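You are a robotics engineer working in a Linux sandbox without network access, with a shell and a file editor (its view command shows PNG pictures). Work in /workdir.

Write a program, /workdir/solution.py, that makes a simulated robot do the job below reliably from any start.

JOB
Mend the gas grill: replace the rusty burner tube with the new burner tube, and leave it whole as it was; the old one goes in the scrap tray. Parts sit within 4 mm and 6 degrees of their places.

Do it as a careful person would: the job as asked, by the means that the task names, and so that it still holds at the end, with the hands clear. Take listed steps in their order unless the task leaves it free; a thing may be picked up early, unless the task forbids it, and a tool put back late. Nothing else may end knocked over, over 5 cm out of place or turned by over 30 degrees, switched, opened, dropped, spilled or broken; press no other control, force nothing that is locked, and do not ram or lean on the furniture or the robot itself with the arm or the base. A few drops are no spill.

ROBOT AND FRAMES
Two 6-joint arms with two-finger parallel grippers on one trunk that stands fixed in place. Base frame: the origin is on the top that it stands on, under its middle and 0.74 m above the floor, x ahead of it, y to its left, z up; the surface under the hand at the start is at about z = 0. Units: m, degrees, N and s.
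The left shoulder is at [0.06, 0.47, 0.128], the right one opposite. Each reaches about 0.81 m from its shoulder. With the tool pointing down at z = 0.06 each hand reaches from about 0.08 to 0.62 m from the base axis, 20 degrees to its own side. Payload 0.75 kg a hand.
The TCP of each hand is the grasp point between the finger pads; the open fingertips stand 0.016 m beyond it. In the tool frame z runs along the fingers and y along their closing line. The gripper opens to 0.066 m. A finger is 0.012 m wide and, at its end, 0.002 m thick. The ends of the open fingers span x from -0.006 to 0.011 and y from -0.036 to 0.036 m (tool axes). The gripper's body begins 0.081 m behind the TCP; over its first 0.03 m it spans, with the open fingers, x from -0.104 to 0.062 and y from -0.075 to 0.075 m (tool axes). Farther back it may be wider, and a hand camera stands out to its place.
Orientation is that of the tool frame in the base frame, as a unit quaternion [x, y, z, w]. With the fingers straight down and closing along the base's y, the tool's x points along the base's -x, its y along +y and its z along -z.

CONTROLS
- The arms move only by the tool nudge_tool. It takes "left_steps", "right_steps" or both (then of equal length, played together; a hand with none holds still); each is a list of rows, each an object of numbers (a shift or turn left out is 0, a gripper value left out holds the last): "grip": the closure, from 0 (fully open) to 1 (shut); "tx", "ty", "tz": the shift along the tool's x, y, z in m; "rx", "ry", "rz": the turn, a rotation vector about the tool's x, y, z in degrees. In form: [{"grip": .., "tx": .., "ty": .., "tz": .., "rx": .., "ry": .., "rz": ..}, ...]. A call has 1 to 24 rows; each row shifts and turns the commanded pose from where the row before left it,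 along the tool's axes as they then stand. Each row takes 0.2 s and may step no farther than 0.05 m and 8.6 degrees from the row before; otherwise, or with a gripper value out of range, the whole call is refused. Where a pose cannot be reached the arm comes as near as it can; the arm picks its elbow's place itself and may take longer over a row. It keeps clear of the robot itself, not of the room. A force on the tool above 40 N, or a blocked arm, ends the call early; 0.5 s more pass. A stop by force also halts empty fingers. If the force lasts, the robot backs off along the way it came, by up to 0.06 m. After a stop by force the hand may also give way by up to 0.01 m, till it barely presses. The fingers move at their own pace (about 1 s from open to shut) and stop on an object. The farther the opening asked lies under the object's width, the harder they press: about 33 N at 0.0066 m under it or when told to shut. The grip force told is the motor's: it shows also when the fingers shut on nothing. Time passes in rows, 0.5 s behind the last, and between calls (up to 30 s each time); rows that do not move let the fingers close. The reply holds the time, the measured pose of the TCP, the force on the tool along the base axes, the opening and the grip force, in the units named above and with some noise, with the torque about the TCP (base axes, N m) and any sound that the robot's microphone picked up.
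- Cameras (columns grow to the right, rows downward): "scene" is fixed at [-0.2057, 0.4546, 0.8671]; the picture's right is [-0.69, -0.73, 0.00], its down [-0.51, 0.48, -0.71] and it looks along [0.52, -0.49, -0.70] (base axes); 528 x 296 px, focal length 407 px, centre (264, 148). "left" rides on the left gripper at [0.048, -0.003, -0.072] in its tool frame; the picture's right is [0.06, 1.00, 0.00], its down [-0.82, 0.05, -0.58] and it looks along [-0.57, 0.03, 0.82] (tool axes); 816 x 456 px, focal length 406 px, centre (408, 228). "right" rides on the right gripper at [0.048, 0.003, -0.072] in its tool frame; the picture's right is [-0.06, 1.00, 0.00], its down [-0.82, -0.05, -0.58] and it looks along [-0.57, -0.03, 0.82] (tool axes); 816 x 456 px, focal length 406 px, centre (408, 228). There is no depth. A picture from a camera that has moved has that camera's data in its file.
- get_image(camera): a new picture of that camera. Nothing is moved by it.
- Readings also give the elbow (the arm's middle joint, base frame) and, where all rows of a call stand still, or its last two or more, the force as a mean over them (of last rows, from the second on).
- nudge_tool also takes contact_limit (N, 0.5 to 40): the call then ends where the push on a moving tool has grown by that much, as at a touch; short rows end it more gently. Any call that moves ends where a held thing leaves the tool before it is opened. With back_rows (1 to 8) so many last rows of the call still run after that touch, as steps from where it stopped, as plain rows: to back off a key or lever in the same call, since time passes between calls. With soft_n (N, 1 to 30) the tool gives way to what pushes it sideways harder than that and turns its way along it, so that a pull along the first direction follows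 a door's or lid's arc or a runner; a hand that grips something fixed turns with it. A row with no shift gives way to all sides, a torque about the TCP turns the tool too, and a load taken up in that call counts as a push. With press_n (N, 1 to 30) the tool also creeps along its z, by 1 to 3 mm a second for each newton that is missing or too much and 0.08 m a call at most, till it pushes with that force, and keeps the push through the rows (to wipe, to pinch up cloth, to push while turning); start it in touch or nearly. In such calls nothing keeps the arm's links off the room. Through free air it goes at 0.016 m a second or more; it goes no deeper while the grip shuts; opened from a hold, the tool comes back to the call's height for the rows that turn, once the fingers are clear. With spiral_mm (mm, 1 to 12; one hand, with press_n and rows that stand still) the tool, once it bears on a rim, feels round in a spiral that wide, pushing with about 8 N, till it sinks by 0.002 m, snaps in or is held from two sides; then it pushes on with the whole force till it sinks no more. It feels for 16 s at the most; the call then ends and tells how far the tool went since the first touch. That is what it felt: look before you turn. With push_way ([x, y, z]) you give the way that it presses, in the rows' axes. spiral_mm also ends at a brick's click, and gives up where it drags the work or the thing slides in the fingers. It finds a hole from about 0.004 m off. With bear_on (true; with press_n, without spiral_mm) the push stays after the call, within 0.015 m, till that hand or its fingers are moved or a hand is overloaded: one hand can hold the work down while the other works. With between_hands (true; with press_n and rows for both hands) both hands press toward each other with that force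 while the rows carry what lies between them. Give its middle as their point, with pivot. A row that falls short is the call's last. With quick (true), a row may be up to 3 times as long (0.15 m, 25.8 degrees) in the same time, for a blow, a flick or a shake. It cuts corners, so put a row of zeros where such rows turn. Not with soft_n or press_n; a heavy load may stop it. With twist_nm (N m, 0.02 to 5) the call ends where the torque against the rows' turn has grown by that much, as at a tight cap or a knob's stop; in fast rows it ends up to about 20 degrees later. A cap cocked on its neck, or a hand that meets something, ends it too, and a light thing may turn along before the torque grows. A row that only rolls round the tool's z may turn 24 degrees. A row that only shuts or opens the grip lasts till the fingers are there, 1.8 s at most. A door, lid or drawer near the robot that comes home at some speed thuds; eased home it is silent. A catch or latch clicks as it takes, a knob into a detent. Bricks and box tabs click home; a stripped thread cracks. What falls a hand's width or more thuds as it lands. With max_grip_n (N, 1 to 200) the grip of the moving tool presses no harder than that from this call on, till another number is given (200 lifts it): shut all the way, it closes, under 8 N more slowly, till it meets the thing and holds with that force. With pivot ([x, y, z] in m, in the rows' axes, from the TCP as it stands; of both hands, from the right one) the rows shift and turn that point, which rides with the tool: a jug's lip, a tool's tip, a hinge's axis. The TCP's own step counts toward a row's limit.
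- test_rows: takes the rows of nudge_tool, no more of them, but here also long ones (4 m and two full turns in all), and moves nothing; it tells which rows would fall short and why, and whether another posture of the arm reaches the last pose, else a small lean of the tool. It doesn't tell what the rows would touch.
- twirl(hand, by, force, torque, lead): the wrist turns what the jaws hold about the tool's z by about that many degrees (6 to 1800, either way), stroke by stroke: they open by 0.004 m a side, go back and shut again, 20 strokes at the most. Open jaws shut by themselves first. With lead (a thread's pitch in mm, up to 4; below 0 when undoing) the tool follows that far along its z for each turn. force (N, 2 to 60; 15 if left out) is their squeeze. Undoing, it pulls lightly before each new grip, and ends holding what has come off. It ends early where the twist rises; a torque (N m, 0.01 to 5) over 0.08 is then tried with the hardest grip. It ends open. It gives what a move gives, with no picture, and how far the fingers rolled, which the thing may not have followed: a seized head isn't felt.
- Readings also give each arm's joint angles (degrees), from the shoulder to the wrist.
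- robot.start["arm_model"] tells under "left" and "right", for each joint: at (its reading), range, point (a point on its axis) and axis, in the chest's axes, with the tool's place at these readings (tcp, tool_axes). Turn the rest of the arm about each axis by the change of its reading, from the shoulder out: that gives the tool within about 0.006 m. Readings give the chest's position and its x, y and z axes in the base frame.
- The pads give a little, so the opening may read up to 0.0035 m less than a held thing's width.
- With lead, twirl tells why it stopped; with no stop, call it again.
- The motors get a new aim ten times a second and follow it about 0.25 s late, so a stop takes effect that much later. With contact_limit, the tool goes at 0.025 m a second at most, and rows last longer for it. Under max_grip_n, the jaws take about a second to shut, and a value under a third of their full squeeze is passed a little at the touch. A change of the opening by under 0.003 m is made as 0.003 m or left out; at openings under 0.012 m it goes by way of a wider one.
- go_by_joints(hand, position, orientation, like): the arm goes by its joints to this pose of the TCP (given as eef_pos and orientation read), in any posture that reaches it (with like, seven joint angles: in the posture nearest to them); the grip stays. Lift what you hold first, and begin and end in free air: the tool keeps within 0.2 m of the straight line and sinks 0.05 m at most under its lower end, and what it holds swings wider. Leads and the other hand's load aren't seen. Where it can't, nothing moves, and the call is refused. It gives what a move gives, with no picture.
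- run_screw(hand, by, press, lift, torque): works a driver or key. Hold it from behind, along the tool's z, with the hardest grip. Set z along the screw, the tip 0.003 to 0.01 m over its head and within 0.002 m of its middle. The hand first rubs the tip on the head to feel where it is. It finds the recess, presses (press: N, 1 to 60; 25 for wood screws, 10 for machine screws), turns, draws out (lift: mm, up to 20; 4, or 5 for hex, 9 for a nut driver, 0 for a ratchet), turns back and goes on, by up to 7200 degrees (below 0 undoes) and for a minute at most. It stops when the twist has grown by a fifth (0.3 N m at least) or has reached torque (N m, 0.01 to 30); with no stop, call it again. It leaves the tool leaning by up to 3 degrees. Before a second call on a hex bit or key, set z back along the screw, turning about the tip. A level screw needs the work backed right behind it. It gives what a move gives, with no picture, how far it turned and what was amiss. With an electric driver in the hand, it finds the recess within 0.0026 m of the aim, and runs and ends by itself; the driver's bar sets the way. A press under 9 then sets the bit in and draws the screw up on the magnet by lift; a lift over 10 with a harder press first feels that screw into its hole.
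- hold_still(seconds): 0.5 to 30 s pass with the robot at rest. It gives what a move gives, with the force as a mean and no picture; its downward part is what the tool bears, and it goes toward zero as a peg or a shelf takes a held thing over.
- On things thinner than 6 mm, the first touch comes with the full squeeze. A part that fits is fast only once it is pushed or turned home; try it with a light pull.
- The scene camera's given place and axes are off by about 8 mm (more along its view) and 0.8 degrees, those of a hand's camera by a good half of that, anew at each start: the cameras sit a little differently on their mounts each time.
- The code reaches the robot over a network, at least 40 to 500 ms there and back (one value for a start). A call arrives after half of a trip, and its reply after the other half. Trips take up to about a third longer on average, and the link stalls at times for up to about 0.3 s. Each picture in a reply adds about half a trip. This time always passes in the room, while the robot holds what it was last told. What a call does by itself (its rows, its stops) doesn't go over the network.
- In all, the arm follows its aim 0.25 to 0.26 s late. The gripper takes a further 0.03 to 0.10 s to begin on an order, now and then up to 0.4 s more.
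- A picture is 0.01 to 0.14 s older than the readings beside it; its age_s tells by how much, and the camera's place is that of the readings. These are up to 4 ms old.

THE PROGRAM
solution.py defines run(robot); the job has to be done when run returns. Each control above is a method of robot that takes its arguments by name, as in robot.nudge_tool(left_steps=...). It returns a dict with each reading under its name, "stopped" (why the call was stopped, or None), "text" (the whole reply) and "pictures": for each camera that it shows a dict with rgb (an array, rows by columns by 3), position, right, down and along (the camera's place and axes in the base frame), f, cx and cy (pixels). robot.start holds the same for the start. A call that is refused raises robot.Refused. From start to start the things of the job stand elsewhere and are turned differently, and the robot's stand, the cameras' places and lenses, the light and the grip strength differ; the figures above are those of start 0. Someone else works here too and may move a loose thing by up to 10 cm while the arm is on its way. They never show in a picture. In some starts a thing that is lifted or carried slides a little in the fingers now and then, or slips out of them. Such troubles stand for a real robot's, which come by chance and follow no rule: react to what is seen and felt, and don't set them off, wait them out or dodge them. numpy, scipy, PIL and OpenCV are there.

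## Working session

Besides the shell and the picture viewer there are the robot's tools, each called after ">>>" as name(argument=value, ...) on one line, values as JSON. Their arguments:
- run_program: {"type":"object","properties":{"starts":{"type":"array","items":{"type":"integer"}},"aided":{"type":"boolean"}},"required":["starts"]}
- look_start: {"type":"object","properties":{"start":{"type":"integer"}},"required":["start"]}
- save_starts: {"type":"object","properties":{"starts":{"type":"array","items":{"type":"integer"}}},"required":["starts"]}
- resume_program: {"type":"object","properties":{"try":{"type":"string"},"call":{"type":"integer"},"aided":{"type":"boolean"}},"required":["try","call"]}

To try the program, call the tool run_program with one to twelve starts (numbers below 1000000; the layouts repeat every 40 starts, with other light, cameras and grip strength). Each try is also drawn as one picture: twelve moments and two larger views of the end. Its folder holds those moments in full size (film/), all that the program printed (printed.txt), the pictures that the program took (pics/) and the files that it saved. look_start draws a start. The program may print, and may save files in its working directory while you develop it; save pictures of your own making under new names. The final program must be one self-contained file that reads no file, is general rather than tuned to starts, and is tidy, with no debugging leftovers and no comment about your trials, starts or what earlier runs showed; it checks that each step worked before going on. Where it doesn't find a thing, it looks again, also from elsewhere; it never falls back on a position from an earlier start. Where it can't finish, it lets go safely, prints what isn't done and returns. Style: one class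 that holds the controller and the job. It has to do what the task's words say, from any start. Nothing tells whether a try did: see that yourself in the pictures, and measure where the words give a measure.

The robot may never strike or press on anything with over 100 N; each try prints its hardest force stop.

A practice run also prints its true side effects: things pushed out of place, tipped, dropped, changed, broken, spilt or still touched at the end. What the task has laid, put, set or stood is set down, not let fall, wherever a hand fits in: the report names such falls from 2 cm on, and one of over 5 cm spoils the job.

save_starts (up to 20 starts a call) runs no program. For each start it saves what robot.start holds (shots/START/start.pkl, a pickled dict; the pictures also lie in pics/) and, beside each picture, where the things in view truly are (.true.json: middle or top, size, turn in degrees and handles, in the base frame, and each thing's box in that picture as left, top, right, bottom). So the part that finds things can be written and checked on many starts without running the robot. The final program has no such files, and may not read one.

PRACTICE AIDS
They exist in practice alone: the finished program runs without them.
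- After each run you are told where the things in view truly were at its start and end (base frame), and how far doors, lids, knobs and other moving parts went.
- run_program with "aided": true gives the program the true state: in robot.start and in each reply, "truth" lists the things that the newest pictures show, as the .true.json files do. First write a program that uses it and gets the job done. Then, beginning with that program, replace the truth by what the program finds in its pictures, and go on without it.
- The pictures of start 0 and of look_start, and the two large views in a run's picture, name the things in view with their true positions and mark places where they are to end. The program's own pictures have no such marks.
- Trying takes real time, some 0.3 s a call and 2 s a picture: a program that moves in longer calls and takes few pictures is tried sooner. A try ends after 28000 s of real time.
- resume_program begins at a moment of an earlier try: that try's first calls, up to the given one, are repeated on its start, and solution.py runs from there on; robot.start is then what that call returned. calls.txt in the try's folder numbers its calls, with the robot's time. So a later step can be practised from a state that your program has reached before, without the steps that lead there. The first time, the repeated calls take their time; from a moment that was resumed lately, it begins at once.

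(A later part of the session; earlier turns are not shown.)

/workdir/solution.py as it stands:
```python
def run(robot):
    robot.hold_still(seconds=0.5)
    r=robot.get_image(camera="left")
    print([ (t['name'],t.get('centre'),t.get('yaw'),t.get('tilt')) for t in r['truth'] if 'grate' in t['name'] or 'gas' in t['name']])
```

```bash
cd /workdir && ls && ls src dev && wc -l src/* && cat dev/b.sh && cat src/00_head.py
```

```text
dev
pics
runs
shots
solution.py
src
start0
dev:
Ts005.pkl
a.png
an1.py
b.png
b.sh
bench.pkl
bm.py
bm2.py
bm3.py
bodyb.pkl
c1.py
c2.py
crop.py
devtail.py
dv.py
e1.py
e10.py
e2.py
e3.py
e4.py
e5.py
e6.py
e7.py
e8.py
e9.py
explib.py
f1.py
f2.py
f3.py
f4.py
f5.py
f6.py
f7.py
kin0.py
lm.py
m0.png
m12.png
m24.png
m36.png
mk.py
mont.py
nv.py
o0.txt
o1.txt
old.py
p1.py
p2.py
p3.py
p4.py
r1.py
r2.py
r3.py
reach.py
sv.py
t1.py
t10.py
t11.py
t12.py
t2.py
t3.py
t4.py
t5.py
t6.py
t7.py
t8.py
t9.py
tab.py
tab.txt
tab2.py
top.py
tubep.pkl
vis0.py
vis1.py
w.sh
x1.py
x2.py
z1.py

src:
00_head.py
10_vision.py
20_models.py
25_plan.py
30_control.py
35_find.py
40_choose.py
45_job.py
50_run.py
  133 src/00_head.py
  259 src/10_vision.py
  290 src/20_models.py
  212 src/25_plan.py
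  258 src/30_control.py
  112 src/35_find.py
  104 src/40_choose.py
  270 src/45_job.py
    8 src/50_run.py
 1646 total
cd /workdir && cat src/*.py dev/devtail.py > solution.py && python -c "import solution" && echo built
"""Replace the rusty burner tube of a gas grill with two arms and their hand cameras.

Poses are 4 x 4 matrices in the base frame, lengths are metres, angles are degrees.
"""
from contextlib import suppress
from itertools import product
from types import SimpleNamespace

import cv2
import numpy as np
from numpy.linalg import inv, norm
from scipy.optimize import least_squares
from scipy.spatial.transform import Rotation


# ---------------------------------------------------------------- geometry

def shift(x=0.0, y=0.0, z=0.0):
    """A translation; the arguments may be arrays."""
    x, y, z = np.broadcast_arrays(x, y, z)
    pose = np.tile(np.eye(4), x.shape + (1, 1))
    pose[..., :3, 3] = np.stack([x, y, z], -1)
    return pose


def turn(axis, angle):
    """A rotation about "x", "y" or "z"; the angle may be an array."""
    angle = np.radians(angle)
    i, j = {"x": (1, 2), "y": (2, 0), "z": (0, 1)}[axis]
    pose = np.tile(np.eye(4), np.shape(angle) + (1, 1))
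    pose[..., i, i] = pose[..., j, j] = np.cos(angle)
    pose[..., j, i] = np.sin(angle)
    pose[..., i, j] = -np.sin(angle)
    return pose


def from_vector(v):
    """The pose with translation v[:3] and rotation vector v[3:] in radians."""
    pose = shift(*v[:3])
    pose[:3, :3] = cv2.Rodrigues(np.array(v[3:], float))[0]
    return pose


def to_vector(pose):
    return np.r_[pose[:3, 3], Rotation.from_matrix(pose[:3, :3]).as_rotvec()]


def apply(pose, points):
    return points @ np.swapaxes(pose[..., :3, :3], -1, -2) + pose[..., None, :3, 3]


def gap(a, b):
    """Distance and angle between two poses."""
    v = to_vector(inv(a) @ b)
    return norm(v[:3]), np.degrees(norm(v[3:]))


def yaw_of(pose):
    return np.degrees(np.arctan2(pose[1, 0], pose[0, 0]))


def tilt_of(pose):
    return np.degrees(np.arccos(np.clip(pose[2, 2], -1, 1)))


def flat(x, y, yaw, z=0.0):
    return shift(x, y, z) @ turn("z", yaw)


def flattened(pose):
    """The pose laid flat on the table."""
    return flat(*pose[:2, 3], yaw_of(pose))


def raised(pose, dz):
    return shift(z=dz) @ pose


def pointing_down(yaw, pitch=0.0, roll=0.0):
    """Tool axes that face the direction yaw; pitch swings the fingertips forward."""
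    return turn("z", yaw) @ turn("y", -pitch) @ turn("x", roll) @ turn("y", 180)


# ---------------------------------------------------------------- the arms

SIDES = {"left": 1, "right": -1}
SHOULDER = np.array([0.06, 0.47, 0.128])
UPPER_ARM = (0.05955, 0.3)
FOREARM = 0.3
WRIST_TO_TCP = 0.2
JOINT_LOW = np.array([-170, -100, 24.5, -120, 12, -170])
JOINT_HIGH = np.array([170, 67, 165, 120, 123, 170])
USUAL_PLAY = np.array([0.18, 0.8, 0.38, 0.13, 0.14, 0.12])
FULL_OPENING = 0.066


def make_arm(name):
    """An arm: offset is how far its joints truly stand from their readings, eye its camera's mount."""
    return SimpleNamespace(
        name=name, side=SIDES[name], shoulder=SHOULDER * (1, SIDES[name], 1), offset=np.zeros(6),
        stated_eye=None, eye=None, lead=np.zeros(6), play=USUAL_PLAY.copy(),
        doubt=np.array([np.diag([play, 0.3 * play]) ** 2 for play in USUAL_PLAY]))


def forward(arm, q):
    """Pose of the TCP for joint angles q[..., 6]."""
    q = np.moveaxis(np.asarray(q, float), -1, 0)
    return (shift(*arm.shoulder) @ turn("z", -q[0]) @ turn("y", q[1])
            @ shift(UPPER_ARM[0], 0, UPPER_ARM[1]) @ turn("y", q[2]) @ shift(z=FOREARM)
            @ turn("z", -q[3]) @ turn("y", q[4]) @ turn("z", -q[5]) @ shift(z=WRIST_TO_TCP))


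def inverse(arm, pose):
    """Elbow-up joint angles for TCP poses; out of reach, the elbow comes out straight."""
    wrist = pose[..., :3, 3] - WRIST_TO_TCP * pose[..., :3, 2] - arm.shoulder
    waist = -np.arctan2(wrist[..., 1], wrist[..., 0])
    upper, crank = np.hypot(*UPPER_ARM), np.arctan2(*UPPER_ARM)
    bend = np.arccos(np.clip(((wrist ** 2).sum(-1) - upper ** 2 - FOREARM ** 2)
                             / (2 * upper * FOREARM), -1, 1))
    lean = (np.arctan2(np.hypot(wrist[..., 0], wrist[..., 1]), wrist[..., 2])
            - np.arctan2(FOREARM * np.sin(bend), upper + FOREARM * np.cos(bend)))
    m = turn("y", -np.degrees(lean + bend)) @ turn("z", np.degrees(waist)) @ pose
    return np.degrees(np.stack([
        waist, lean - crank, bend + crank, -np.arctan2(m[..., 1, 2], m[..., 0, 2]),
        np.arccos(np.clip(m[..., 2, 2], -1, 1)), -np.arctan2(m[..., 2, 1], -m[..., 2, 0])], -1))


def read_pose(reply, arm):
    pose = shift(*reply[arm.name + "_eef_pos"])
    pose[:3, :3] = Rotation.from_quat(reply[arm.name + "_orientation"]).as_matrix()
    return pose
```

```bash
cd /workdir && cat src/10_vision.py src/20_models.py
```

```text
# ---------------------------------------------------------------- seeing edges

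GREY, RED, YELLOW, EITHER, STEEL, RUST = range(6)
POINT, TANGENT, BRIGHT, FACING = (slice(i, i + 3) for i in (0, 3, 6, 9))
RADIUS, CHANNEL = 12, 13


def edge(a, b, bright, count, channel=GREY, radius=0.0, facing=(0, 0, 0)):
    """Samples of a straight edge; bright points to the side with more of the channel.

    With a radius it is one flank of a bright round bar whose axis runs from a to b.
    With facing, it shows only to a camera on that side.
    """
    a, b = np.array(a, float), np.array(b, float)
    points = a + np.outer((np.arange(count) + 0.5) / count, b - a)
    rest = np.r_[(b - a) / norm(b - a), bright, facing, radius, channel]
    return np.c_[points, np.tile(rest, (count, 1))]


def bar(a, b, radius, count, channel=GREY):
    return np.vstack([edge(a, b, (0, 0, 0), count, channel, s * radius) for s in (-1, 1)])


def spot(centre, u, v, count):
    """Samples round a dark ellipse with the half axes u and v."""
    angles = np.arange(count) * 2 * np.pi / count
    rays = np.outer(np.cos(angles), u) + np.outer(np.sin(angles), v)
    sides = np.outer(-np.sin(angles), u) + np.outer(np.cos(angles), v)
    normal = np.cross(u, v)
    return np.vstack([edge(centre + ray - side, centre + ray + side, ray, 1,
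                           facing=normal / norm(normal)) for ray, side in zip(rays, sides)])


def moved(model, pose):
    model = model.copy()
    model[:, POINT] = apply(pose, model[:, POINT])
    for column in (TANGENT, BRIGHT, FACING):
        model[:, column] = model[:, column] @ pose[:3, :3].T
    return model


def gradients(rgb, blur):
    """For grey, red and yellow, the gradient of a measure that hardly depends on the light."""
    r, g, b = np.moveaxis(cv2.GaussianBlur(rgb.astype(np.float32), (0, 0), blur), -1, 0)
    grey = (r + g + b) / 3
    channels = (60 * np.log(grey + 25), 120 * (r - (g + b) / 2) / (grey + 60),
                100 * ((r + g) / 2 - b) / (grey + 60))
    return [np.dstack([cv2.Sobel(c, cv2.CV_32F, 1, 0), cv2.Sobel(c, cv2.CV_32F, 0, 1)]) / 8
            for c in channels]


def make_view(picture):
    axes = Rotation.from_matrix(np.c_[picture["right"], picture["down"], picture["along"]])
    pose = shift(*picture["position"])
    pose[:3, :3] = axes.as_matrix()
    rgb = np.ascontiguousarray(picture["rgb"])
    return SimpleNamespace(rgb=rgb, pose=pose, f=picture["f"], slopes=gradients(rgb, 0.6),
                           centre=np.array([picture["cx"], picture["cy"]]) - 0.5,
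                           hidden=np.zeros(rgb.shape[:2], np.uint8), tint=np.ones(3))


def pixels(view, points):
    """Where points in the camera's frame show in its picture."""
    depth = points[..., 2:]
    return np.where(depth > 0.015, view.f * points[..., :2] / np.maximum(depth, 0.015)
                    + view.centre, -1000.0)


def sample(image, uv, outside=0, mode=cv2.INTER_LINEAR):
    return cv2.remap(image, uv.astype(np.float32), None, mode, borderValue=outside)


def hide(view, points, margin=4):
    """Mark the convex outline of points in the base frame as hidden from the view."""
    points = apply(inv(view.pose), points)
    points[:, 2] = np.maximum(points[:, 2], 0.016)
    outline = cv2.convexHull(pixels(view, points).astype(np.int32))
    cv2.fillConvexPoly(view.hidden, outline, 1)
    cv2.polylines(view.hidden, [outline], True, 1, 2 * margin)


def outline_in(view, model, pose):
    """Points in the camera's frame, their normals in the picture and whether they face it."""
    model = moved(model, inv(view.pose) @ pose)
    points, radius = model[:, POINT], model[:, RADIUS]
    across = np.cross(model[:, TANGENT], points)
    across /= norm(across, axis=1, keepdims=True) + 1e-12
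    side = np.where(radius != 0, -np.sign(radius), np.sign((across * model[:, BRIGHT]).sum(1)))
    normals = across[:, :2] / (norm(across[:, :2], axis=1, keepdims=True) + 1e-12)
    facing = -(model[:, FACING] * points).sum(1) / norm(points, axis=1)
    shows = (facing > 0.3) | ~model[:, FACING].any(1)
    return points + across * radius[:, None], normals * side[:, None], shows


def match_edges(view, model, pose, reach):
    """Look along each sample's normal, reach pixels either way, for the edge it stands for."""
    points, normals, shows = outline_in(view, model, pose)
    uv = pixels(view, points)
    steps = np.arange(-reach - 0.5, reach + 0.6, 0.5)
    rays = uv[:, None] + normals[:, None] * steps[:, None]
    strength = np.zeros(rays.shape[:2])
    for channel in np.unique(model[:, CHANNEL]).astype(int):
        rows = model[:, CHANNEL] == channel
        nx, ny = normals[rows].T[:, :, None]
        for source in ((GREY, RED) if channel == EITHER else (channel,)):
            gx, gy = np.moveaxis(sample(view.slopes[source], rays[rows], 0, cv2.INTER_CUBIC), -1, 0)
            along = np.abs(gx * nx + gy * ny) if channel == EITHER else gx * nx + gy * ny
            strength[rows] += np.maximum(along - np.abs(gx * ny - gy * nx), 0)
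    hidden = sample(view.hidden, rays, 1, cv2.INTER_NEAREST) > 0
    strength[hidden] = 0
    before, here, after = strength[:, :-2], strength[:, 1:-1], strength[:, 2:]
    peaks = (here >= before) & (here > after) & (here > 1.5)
    merit = peaks * np.sqrt(here) * np.exp(-0.85 * (steps[1:-1] / reach) ** 2)
    best = np.arange(len(uv)), merit.argmax(1)
    curve = np.minimum(before[best] - 2 * here[best] + after[best], -1e-6)
    offset = steps[1:-1][best[1]] + 0.25 * (before[best] - after[best]) / curve
    shows &= ~hidden[:, len(steps) // 2]
    return uv + normals * offset[:, None], normals, shows & (merit[best] > 0), shows


def fit(view, model, pose, frame, sigma, reaches, start=np.zeros(6)):
    """Move the model onto the picture's edges.

    The pose may change by about sigma (metres, degrees) along and round the axes of frame.
    """
    sigma = np.r_[sigma[:3], np.radians(sigma[3:])]
    v, local = start * sigma, inv(frame) @ pose
    hits, shows = np.zeros(0), np.zeros(1)
    for reach in reaches:
        found, normals, good, shows = match_edges(view, model, frame @ from_vector(v) @ local, reach)
        if good.sum() < 6:
            hits = np.zeros(0)
            break
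        found, normals, used = found[good], normals[good], model[good]
        scale = max(0.8, reach / 4)
        axes = inv(view.pose) @ frame
        for _ in range(3):
            points = outline_in(view, used, frame @ from_vector(v) @ local)[0]
            miss = ((pixels(view, points) - found) * normals).sum(1)
            pull = np.c_[normals, -(normals * points[:, :2]).sum(1) / points[:, 2]]
            pull = (pull * view.f / points[:, 2:]) @ axes[:3, :3]
            slope = np.c_[pull, np.cross(apply(inv(axes), points) - v[:3], pull)]
            weight = 1 / (1 + (miss / scale) ** 2) / (2 * scale) ** 2
            normal = (slope.T * weight) @ slope + np.diag(sigma ** -2)
            v = v - np.linalg.solve(normal, (slope.T * weight) @ miss + v / sigma ** 2)
        hits = np.exp(-0.5 * (miss / 1.2) ** 2)
    return SimpleNamespace(pose=frame @ from_vector(v) @ local, hits=hits.sum(),
                           share=hits.sum() / max(shows.sum(), 20),
                           merit=hits.sum() - 0.3 * shows.sum() - 0.5 * norm(v / sigma) ** 2)


def best_fit(view, model, pose, frame, sigma, reaches, tries):
    """The best of several fits, begun from scattered poses."""
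    starts = np.random.default_rng(0).normal(size=(tries, 6)) * (np.arange(tries) > 0)[:, None]
    return max((fit(view, model, pose, frame, sigma, reaches, s) for s in starts),
               key=lambda result: result.merit)


def top_view(view, centre, half, z, cell):
    """The picture drawn onto the level z round centre, and which cells it really shows."""
    ticks = np.arange(-round(half / cell), round(half / cell) + 1) * cell
    x, y = np.meshgrid(centre[0] + ticks, centre[1] + ticks)
    uv = pixels(view, apply(inv(view.pose), np.dstack([x, y, np.full_like(x, z)])))
    distance = norm(view.pose[:3, 3] - (centre[0], centre[1], z))
    smooth = cv2.GaussianBlur(view.rgb, (0, 0), max(0.3, 0.35 * cell * view.f / distance))
    return sample(smooth, uv), sample(view.hidden, uv, 1, cv2.INTER_NEAREST) == 0


def is_rust(view, rgb):
    r, g, b = np.moveaxis((rgb + 8.0) / view.tint, -1, 0)
    return (r > 1.3 * g) & (r < 2.4 * g) & (g > 1.1 * b) & (g < 1.8 * b) & (rgb.min(-1) < 180)


def is_yellow(view, rgb):
    r, g, b = np.moveaxis((rgb + 8.0) / view.tint, -1, 0)
    return (g > 1.5 * b) & (r < 1.6 * g)


def stripes(view, rgb, channel, normal, cell):
    """How much each cell of a top view lies on a stripe of steel or rust as wide as a tube."""
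    levels = np.log((rgb + 8.0) / view.tint)
    tone = is_rust(view, rgb) if channel == RUST else 2 * levels.min(-1) - levels.max(-1)
    tone = cv2.GaussianBlur(tone.astype(np.float32), (0, 0), 0.004 / cell)
    step = np.round(normal * 0.024 / cell).astype(int)
    rise = np.maximum(tone - np.maximum(np.roll(tone, step, (1, 0)), np.roll(tone, -step, (1, 0))), 0)
    return rise / (rise + 0.15) - 0.2


def borders(slopes, channel, normal, slack):
    """How much each cell of a top view lies within slack cells of an edge with that normal."""
    (nx, ny), total = normal, 0
    for source in ((GREY, RED) if channel == EITHER else (channel,)):
        gx, gy = np.moveaxis(slopes[source], -1, 0)
        along = np.abs(gx * nx + gy * ny) if channel == EITHER else gx * nx + gy * ny
        total = total + np.maximum(along - 1.5 * np.abs(gx * ny - gy * nx), 0)
    total = cv2.dilate((total / (total + 3)).astype(np.float32), np.ones((2 * slack + 1,) * 2))
    return total - cv2.blur(total, (15, 15)) / 2 - 0.1


def scan(view, model, z, centre, half, yaws, count, cell=0.002, slack=1):
    """Slide and turn a model that rests at height z over a square; return its best poses."""
    model = moved(model, shift(z=z))
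    level = np.median(model[:, 2])
    size = round(half / cell)
    side, pad = 2 * size + 1, round((norm(model[:, :2], axis=1).max() + 0.06) / cell)
    rgb, shown = top_view(view, centre, (size + pad) * cell, level, cell)
    shown = cv2.erode(shown.astype(np.uint8), np.ones((2 * slack + 3,) * 2)).astype(np.float32)
    slopes, responses = gradients(rgb, 0.5), {}

    def response(channel, octant):
        if (channel, octant) not in responses:
            normal = np.array([np.cos(octant * np.pi / 8), np.sin(octant * np.pi / 8)])
            responses[channel, octant] = shown * (
                stripes(view, rgb, channel, normal, cell) if channel in (STEEL, RUST)
                else borders(slopes, channel, normal, slack))
        return responses[channel, octant]

    eye = view.pose[:3, 3]
    scores = np.zeros((len(yaws), side, side), np.float32)
    for score, yaw in zip(scores, yaws):
        points, normals, shows = outline_in(view, model, flat(*centre[:2], yaw))
        marks = []
        for ray in (points, points + 1e-4 * np.c_[-normals[:, 1], normals[:, 0], 0 * shows]):
            ray = ray @ view.pose[:3, :3].T
            marks.append(eye[:2] + ray[:, :2] * (level - eye[2]) / ray[:, 2:])
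        run = marks[1] - marks[0]
        octants = np.round(np.arctan2(run[:, 0], -run[:, 1]) * 8 / np.pi).astype(int) % 16
        cells = np.clip(np.round((marks[0] - centre[:2]) / cell).astype(int), -pad, pad) + pad
        for (i, j), octant, channel in zip(cells[shows], octants[shows], model[shows, CHANNEL]):
            score += response(int(channel), octant)[j:j + side, i:i + side]
    poses = []
    for _ in range(count):
        k, j, i = np.unravel_index(scores.argmax(), scores.shape)
        poses.append(flat(centre[0] + (i - size) * cell, centre[1] + (j - size) * cell, yaws[k], z))
        near = np.abs((np.asarray(yaws) - yaws[k] + 90) % 180 - 90) < 10
        scores[near, max(j - 5, 0):j + 6, max(i - 5, 0):i + 6] = -np.inf
    return poses


def reaches_for(view, pose, distance):
    """How many pixels to search, round by round, for something up to that far from pose."""
    first = np.clip(distance * view.f / norm(view.pose[:3, 3] - pose[:3, 3]), 5, 30)
    return [round(first), round(0.6 * first), max(round(0.3 * first), 3), 3, 2]


def colours_at(view, points):
    """The colours at those of the points, in the base frame, that the view shows."""
    uv = pixels(view, apply(inv(view.pose), points))[None]
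    return sample(view.rgb, uv)[sample(view.hidden, uv, 1, cv2.INTER_NEAREST) == 0]


def hide_fingers(view, opening):
    """Mark the fingers as hidden; they are grey, so their colour is the camera's tint."""
    for side in (-1, 1):
        hide(view, apply(view.tool, finger_hull(opening, side)))
    grey = view.rgb[cv2.erode(view.hidden, np.ones((25, 25))) > 0] + 8.0
    view.tint = np.median(grey / grey[:, 1:2], axis=0)


# ---------------------------------------------------------------- the things

RIM = (0.166, 0.116, 0.128)
HALF_PITCH = 0.084
PADS = shift(z=0.008)
TUBE_ENDS = np.array([(0, -0.094, 0.026), (0, 0.098, 0.003)])


def rim_edges():
    a, b, z = RIM
    return np.vstack([edge((s * a, -b, z), (s * a, b, z), (s, 0, 0), 30, RED) for s in (-1, 1)]
                     + [edge((-a, s * b, z), (a, s * b, z), (0, s, 0), 40, RED) for s in (-1, 1)])


def grate_edges():
    rows = [bar((-0.07, y, 0.0155), (0.07, y, 0.0155), 0.0024, 8) for y in np.arange(-5, 6) * 0.022]
    for s in (-1, 1):
        rows.append(edge((s * 0.08, -0.112, 0.018), (s * 0.08, 0.112, 0.018), (-s, 0, 0), 40))
        rows += [edge((s * 0.074, y - 0.006, 0.018), (s * 0.074, y + 0.006, 0.018), (s, 0, 0), 2)
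                 for y in np.arange(-4.5, 5) * 0.022]
        rows += [edge((s * 0.074, e * 0.114, 0.018), (s * 0.08, e * 0.114, 0.018), (0, -e, 0), 3)
                 for e in (-1, 1)]
    return np.vstack(rows)


def shield_edges():
    rows = []
    for s in (-1, 1):
        for y in np.arange(-2, 3) * 0.0492:
            rows += [edge((s * 0.026, y + e * 0.0146, 0.0129), (s * 0.002, y + e * 0.0146, 0.025),
                          (0, -e, 0), 5) for e in (-1, 1)]
            rows.append(edge((s * 0.0281, y - 0.014, 0.0119), (s * 0.0281, y + 0.014, 0.0119),
                             (-s, 0, 0), 6, EITHER))
        for y in np.arange(-1.5, 2) * 0.0492:
            rows += [edge((s * x, y - 0.008, 0.0118), (s * x, y + 0.008, 0.0118), (s * e, 0, 0), 3)
                     for x, e in ((0.0281, -1), (0.0259, 1))]
    return np.vstack(rows)


def tube_edges():
    """The collar with its window lies toward -y, the tab with its hole toward +y."""
    rows = [bar((0, -0.076, 0.013), (0, 0.06, 0.013), 0.01106, 24, EITHER),
            bar((0, -0.106, 0.013), (0, -0.082, 0.013), 0.013, 5, EITHER),
            edge((-0.011, 0.0693, 0.0238), (0.011, 0.0693, 0.0238), (0, 1, 0), 20, EITHER),
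            edge((-0.014, 0.1095, 0.0025), (0.014, 0.1095, 0.0025), (0, -1, 0), 8, EITHER),
            spot(np.array([0, 0.0983, 0.0025]), (0.0035, 0, 0), (0, 0.0035, 0), 10)]
    rows[-2][:, FACING], rows[-1][:, FACING] = (0, 0.21, 0.98), (0, 0.37, 0.93)
    ports = np.vstack([spot(np.array([0, k * 0.008, 0.0111]), (0.00104, 0, 0), (0, 0.00104, 0),
                            8 if abs(k) == 8 else 4) for k in range(-8, 9)])
    ports[:, FACING] *= 1.6
    for s in (-1, 1):
        rows += [moved(ports, shift(z=0.013) @ turn("y", s * 38)),
                 edge((s * 0.0141, 0.088, 0.0025), (s * 0.0141, 0.1095, 0.0025), (-s, 0, 0), 6, EITHER),
                 edge((s * 0.0038, -0.1017, 0.0258), (s * 0.0038, -0.0863, 0.0258), (s, 0, 0), 6),
                 edge((-0.0038, s * 0.0077 - 0.094, 0.0258), (0.0038, s * 0.0077 - 0.094, 0.0258),
                      (0, s, 0), 6)]
    return np.vstack(rows)


def tube_flanks(channel):
    return bar((0, -0.1, 0.013), (0, 0.075, 0.013), 0.0113, 24, channel)


def finger_edges(opening):
    rows = []
    for s in (-1, 1):
        y = s * opening / 2
        rows += [edge((-0.0022, y, 0.016), (-0.019, y + s * 0.0047, -0.03), (0, -s, 0), 20),
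                 edge((0.0077, y, 0.016), (-0.0022, y, 0.016), (0, -s, 0), 8),
                 edge((0.0077, y + s * 0.0017, 0.016), (0.0139, y + s * 0.0153, -0.015),
                      (1, 0, 0.3), 20)]
    return np.vstack(rows)


def finger_hull(opening, side):
    """Corners, in the tool's frame, of what a finger hides from its camera."""
    corners = np.array([(-0.0022, 0, 0.016), (0.0077, 0, 0.016), (0.0077, 0.0017, 0.016),
                        (-0.026, 0.0068, -0.05), (0.0185, 0.0255, -0.038), (0.012, 0.06, -0.05),
                        (-0.026, 0.09, -0.05)])
    return (corners + (0, opening / 2, 0)) * (1, side, 1)


def tray_edges():
    a, b, z = 0.06, 0.14, 0.028
    return np.vstack([edge((s * a, 0.01 - b, z), (s * a, b - 0.01, z), (-s, 0, 0), 30, YELLOW)
                      for s in (-1, 1)]
                     + [edge((0.01 - a, s * b, z), (a - 0.01, s * b, z), (0, -s, 0), 15, YELLOW)
                        for s in (-1, 1)])


def box_corners(size):
    """Corners of a box of half width, half length and height that stands on its origin."""
    return np.array(list(product((-size[0], size[0]), (-size[1], size[1]), (0, size[2]))))


def make_tray():
    return SimpleNamespace(name="scrap tray", edges=tray_edges(), rough=tray_edges(), period=0,
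                           size=(0.06, 0.14, 0.028), turns=(0, 180), pose=None, seen=False)


def make_part(grasps, **facts):
    """A part of the grill.

    seat is its pose in the grill, and up to entry above that it can touch what guides it there.
    The fingers come opened to spread and close on width. Its pattern repeats along y with period.
    rough is the model that is scanned for, solids are boxes that hide what lies behind the part.
    Between two looks it may move in the fingers by about creep; the hand makes up for a turn of
    up to leeway round each of its axes. Each grasp is a pose of the TCP in the part's frame, its
    cost and whether the hand fits into the firebox that way. To drag it, a grasp may be shifted
    by one of its handles.
    """
    part = SimpleNamespace(**facts, pose=None, seen=False, held=None, untouched=True)
    part.grasps, part.awkward, part.narrow = (np.array(column) for column in zip(*grasps))
    part.shunned = {name: np.zeros(len(grasps)) for name in SIDES}
    part.corners = box_corners(part.size)
    part.drags = np.array([shift(x, y) @ grasp for x, y in part.handles for grasp in part.grasps])
    part.rough = facts.get("rough", part.edges[::2])
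    part.solids = facts.get("solids", [part.corners])
    part.outline = np.array(list(product((-1, 0, 1), np.linspace(-1, 1, 9), [0]))) * part.size
    return part


def make_grate():
    grasps = [(shift(0, y, 0.0155) @ pointing_down(facing, pitch, roll) @ inv(PADS),
               (pitch / 30) ** 2 + (roll / 8) ** 2 + 70 * abs(y), True)
              for facing, pitch, roll, y in product((0, 180), (0, 8, 16, 24), (-5, 0, 5),
                                                    (-0.022, 0, 0.022))]
    solids = ([box_corners((0.08, 0.0025, 0.005)) + (0, k * 0.022, 0.013) for k in range(-5, 6)]
              + [box_corners((0.003, 0.114, 0.006)) + (s * 0.077, 0, 0.012) for s in (-1, 1)])
    return make_part(grasps, name="grate", edges=grate_edges(), size=(0.08, 0.114, 0.018),
                     solids=solids, seat=shift(HALF_PITCH, 0, 0.107), entry=0.013, offcentre=0,
                     spread=0.058, width=0.048, period=0.022, turns=(0, 180), rolls=(-5, 0, 5),
                     creep=(0.0002, 0.001, 0.0015, 1.5, 1.5, 1), leeway=(6, 4, 10),
                     handles=product((-0.045, 0, 0.045), (-0.066, 0, 0.066)))


def make_shield():
    grasps = [(shift(0, y, 0.008) @ pointing_down(facing, pitch) @ shift(z=-0.012),
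               (pitch / 35) ** 2 + 25 * abs(y), True)
              for facing, pitch, y in product((90, -90), (0, 7, 14, 21), (-0.012, 0, 0.012))]
    return make_part(grasps, name="heat shield", edges=shield_edges(), size=(0.028, 0.113, 0.026),
                     seat=shift(HALF_PITCH, 0, 0.075), entry=0.016, offcentre=0,
                     spread=FULL_OPENING, width=0.0556, period=0.0492, turns=(0, 180), rolls=(-6, 0, 6),
                     creep=(0.001, 0.0015, 0.0015, 1.5, 2, 1), leeway=(6, 3, 10),
                     handles=product([0], (-0.08, -0.04, 0, 0.04, 0.08)))


def make_tube(name, colour):
    narrow = [(0, 0), (0, 4), (0, 8), (7, 0), (7, 5), (14, 0), (14, 3), (18, 0)]
    wide = [(0, 16), (7, 11), (7, 16), (15, 8), (15, 16), (28, 0), (28, 7), (28, 16)]
    grasps = [(shift(0, y, 0.013) @ pointing_down(facing, pitch, signed) @ shift(z=-(roll / 320) ** 2)
               @ inv(PADS), (pitch / 35) ** 2 + (roll / 12) ** 2 + 60 * abs(y), (pitch, roll) in narrow)
              for (pitch, roll), facing, y in product(narrow + wide, (90, -90), (-0.008, 0, 0.008))
              for signed in sorted({-roll, roll})]
    rough = np.vstack([edge((0, -0.107, 0.015), (0, 0.107, 0.015), (1, 0, 0), 40, colour),
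                       tube_flanks(GREY if colour == STEEL else EITHER)])
    return make_part(grasps, name=name, edges=tube_edges(), rough=rough, size=(0.014, 0.11, 0.026),
                     seat=shift(HALF_PITCH, 0.004, 0.046), entry=0.024, offcentre=0.004,
                     spread=0.042, width=0.0205, period=0.008, turns=(0,), rolls=range(-45, 46, 15),
                     creep=(0.001, 0.0015, 0.0015, 1.5, 2, 1), leeway=(6, 1.5, 10),
                     handles=product([0], (-0.06, -0.03, 0, 0.03, 0.055)))


def rustiness(view, tube):
    """For points on the back of a tube at that pose, whether they show the colour of rust."""
    back = np.array(list(product(np.linspace(-0.008, 0.008, 9), np.linspace(-0.1, 0.07, 170), [0.02])))
    return is_rust(view, colours_at(view, apply(tube, back)))


def yellowness(view, tray):
    floor = np.array(list(product(np.linspace(-0.04, 0.04, 9), np.linspace(-0.12, 0.12, 25), [0.004])))
    return is_yellow(view, colours_at(view, apply(tray, floor)))


def share_of(flags):
    return flags.sum() / max(len(flags), 1)


def guess_poses(view, thing, z, centre, half):
    """Poses up to half from centre at which a thing that rests at height z may show.

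    A tube is found as a line first, and then tried along that line either way round.
    """
    poses = scan(view, thing.rough, z, centre, half, np.arange(0, 180, 2.5), 12)
    if len(thing.turns) > 1:
        return poses[:4]
    fits = [best_fit(view, tube_flanks(EITHER), pose, pose, (0.003, 0.001, 0.0005, 0.3, 0.3, 3),
                     reaches_for(view, pose, 0.005), 3) for pose in poses]
    lines = []
    for result in sorted(fits, key=lambda r: -r.merit):
        if all((np.abs(inv(line) @ result.pose)[(0, 1, 0), (3, 3, 1)] > (0.004, 0.03, 0.05)).any()
               for line in lines):
            lines.append(result.pose)
    slides = (shift(y=np.arange(-5, 6) * thing.period)[:, None] @ turn("z", (0, 180))).reshape(-1, 4, 4)
    return [max((fit(view, thing.edges, pose, pose, (0.002, 0.003, 0.002, 1, 2, 1),
                     reaches_for(view, pose, 0.003)[::2]) for pose in line @ slides),
                key=lambda r: r.merit).pose for line in lines[:4]]


def track(view, thing, pose, frame, sigma, trusted=False):
    """Fit a thing near pose, also one step of its pattern to either side.

    A trusted pose is not given up for such a step as long as it suits the picture.
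    """
    if trusted:
        first = best_fit(view, thing.edges, pose, frame, sigma, reaches_for(view, pose, 0.002), 4)
        if first.share > 0.6 and abs((inv(pose) @ first.pose)[1, 3]) < 0.0025:
            return first
    first = best_fit(view, thing.edges, pose, frame, sigma, reaches_for(view, pose, 2.5 * max(sigma[:3])), 6)
    if not thing.period or first.share < 0.3:
        return first
    results = [fit(view, thing.edges, first.pose @ shift(y=k * thing.period), frame, sigma, (3, 2))
               for k in (-1, 0, 1)]
    return max(results, key=lambda r: r.merit - 3 * norm(r.pose[:3, 3] - pose[:3, 3]) / thing.period)


def track_in_hand(view, part):
    """The pose of a held part, or None; it may have slid, swung or rolled between the pads."""
    pose, pads = view.tool @ part.held, view.tool @ PADS
    edges = part.edges.copy()
    edges[~edges[:, FACING].any(1), CHANNEL] = EITHER
    part = SimpleNamespace(**{**vars(part), "edges": edges})
    frame = pose.copy()
    frame[:3, 3] = pads[:3, 3]
    result = track(view, part, pose, frame, part.creep, trusted=True)
    if result.share < 0.62 or result.hits < 45:
        along = "x" if abs(part.held[0, 0]) > 0.5 else "y"
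        starts = [raised(pads, -slide) @ turn("y", swing) @ inv(pads) @ frame @ turn(along, roll)
                  @ inv(frame) @ pose for slide, swing, roll in product(
                      (-0.003, 0, 0.004, 0.009), (-30, -20, -12, -6, 0, 6, 12, 20, 30), part.rolls)]
        wide = np.multiply(part.creep, (1, 1, 1.3, 2, 2, 1))
        results = [fit(view, edges[::2], start, start @ inv(pose) @ frame, wide, (16, 9, 5, 3))
                   for start in starts]
        results = [track(view, part, r.pose, r.pose @ inv(pose) @ frame, wide)
                   for r in sorted(results, key=lambda r: -r.merit)[:4]]
        result = max([result] + results, key=lambda r: r.merit)
    return result.pose if result.share > 0.52 and result.hits > 45 else None


def hold(part, held):
    """Note how a part lies in the fingers, and work out the grasp to place it by.

    That is the true grasp, but turned no farther from the planned one than the part's leeway;
    skew is the angle that is left over. The grasp aloft is higher by as much as the part droops.
    """
    turned = np.degrees(to_vector(inv(part.way.grasp @ held))[3:])
    excess = turned - np.clip(turned, np.negative(part.leeway), part.leeway)
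    pads = shift(*(inv(held) @ PADS)[:3, 3])
    rest = pads @ from_vector(np.r_[0, 0, 0, -np.radians(excess)]) @ inv(pads)
    part.held, part.grasp, part.skew = held, rest @ inv(held), norm(excess)
    part.aloft = raised(part.grasp, -min(apply(rest, part.corners)[:, 2].min(), 0))


def alike(thing, pose, other):
    """Of the poses that look the same for a thing, the one that is turned most like other."""
    return min((pose @ turn("z", yaw) for yaw in thing.turns), key=lambda p: gap(p, other)[1])


def expected(thing, pose):
    """Whether pose is about where the thing was last known to be."""
    return thing.pose is not None and np.less(gap(alike(thing, pose, thing.pose), thing.pose), (0.006, 4)).all()


def sits(part, goal, height, level):
    """Whether every corner of the part is that near to where it is at goal."""
    miss = apply(alike(part, part.pose, goal), part.corners) - apply(goal, part.corners)
    return np.abs(miss[:, 2]).max() < height and norm(miss[:, :2], axis=1).max() < level


OTHER_HALF = np.vstack([rim_edges(), moved(grate_edges(), shift(-HALF_PITCH, 0, 0.107))])
WHOLE_GRILL = np.vstack([OTHER_HALF, moved(grate_edges(), shift(HALF_PITCH, 0, 0.107))])
GRILL_BOXES = ((0.173, 0.123, 0.128), (0.206, 0.055, 0.11), (0.16, 0.136, 0.1), (0.1, 0.156, 0.09))
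ROBOT_BOXES = [(shift(x=-0.1), (0.115, 0.025, 1)), (shift(), (0.045, 0.045, 0.09))] + [
    (flat(SHOULDER[0], side * SHOULDER[1], yaw), (0.11, 0.05, 1))
    for side, yaw in product((1, -1), (0, 45, 90, 135))]


def sight_grill(view, model, near):
    """The pose of the grill in a hand's picture, or None; the camera's pose may be degrees off."""
    poses = scan(view, model[::3], 0, near[:2, 3], 0.2, yaw_of(near) + np.arange(-90, 90, 3), 3, 0.004)
    results = []
    for pose in [near] + poses:
        rough = best_fit(view, rim_edges(), pose, raised(pose, RIM[2]),
                         (0.015, 0.015, 0.015, 4, 4, 3), (40, 25, 15, 8), 3)
        results.append(best_fit(view, model, rough.pose, rough.pose @ shift(z=RIM[2]),
                                (0.003, 0.003, 0.003, 1, 1, 0.7), (8, 5, 3, 3), 4))
    result = max(results, key=lambda r: r.merit)
    return result.pose if result.share > 0.6 and result.hits > len(model) / 4 else None
```

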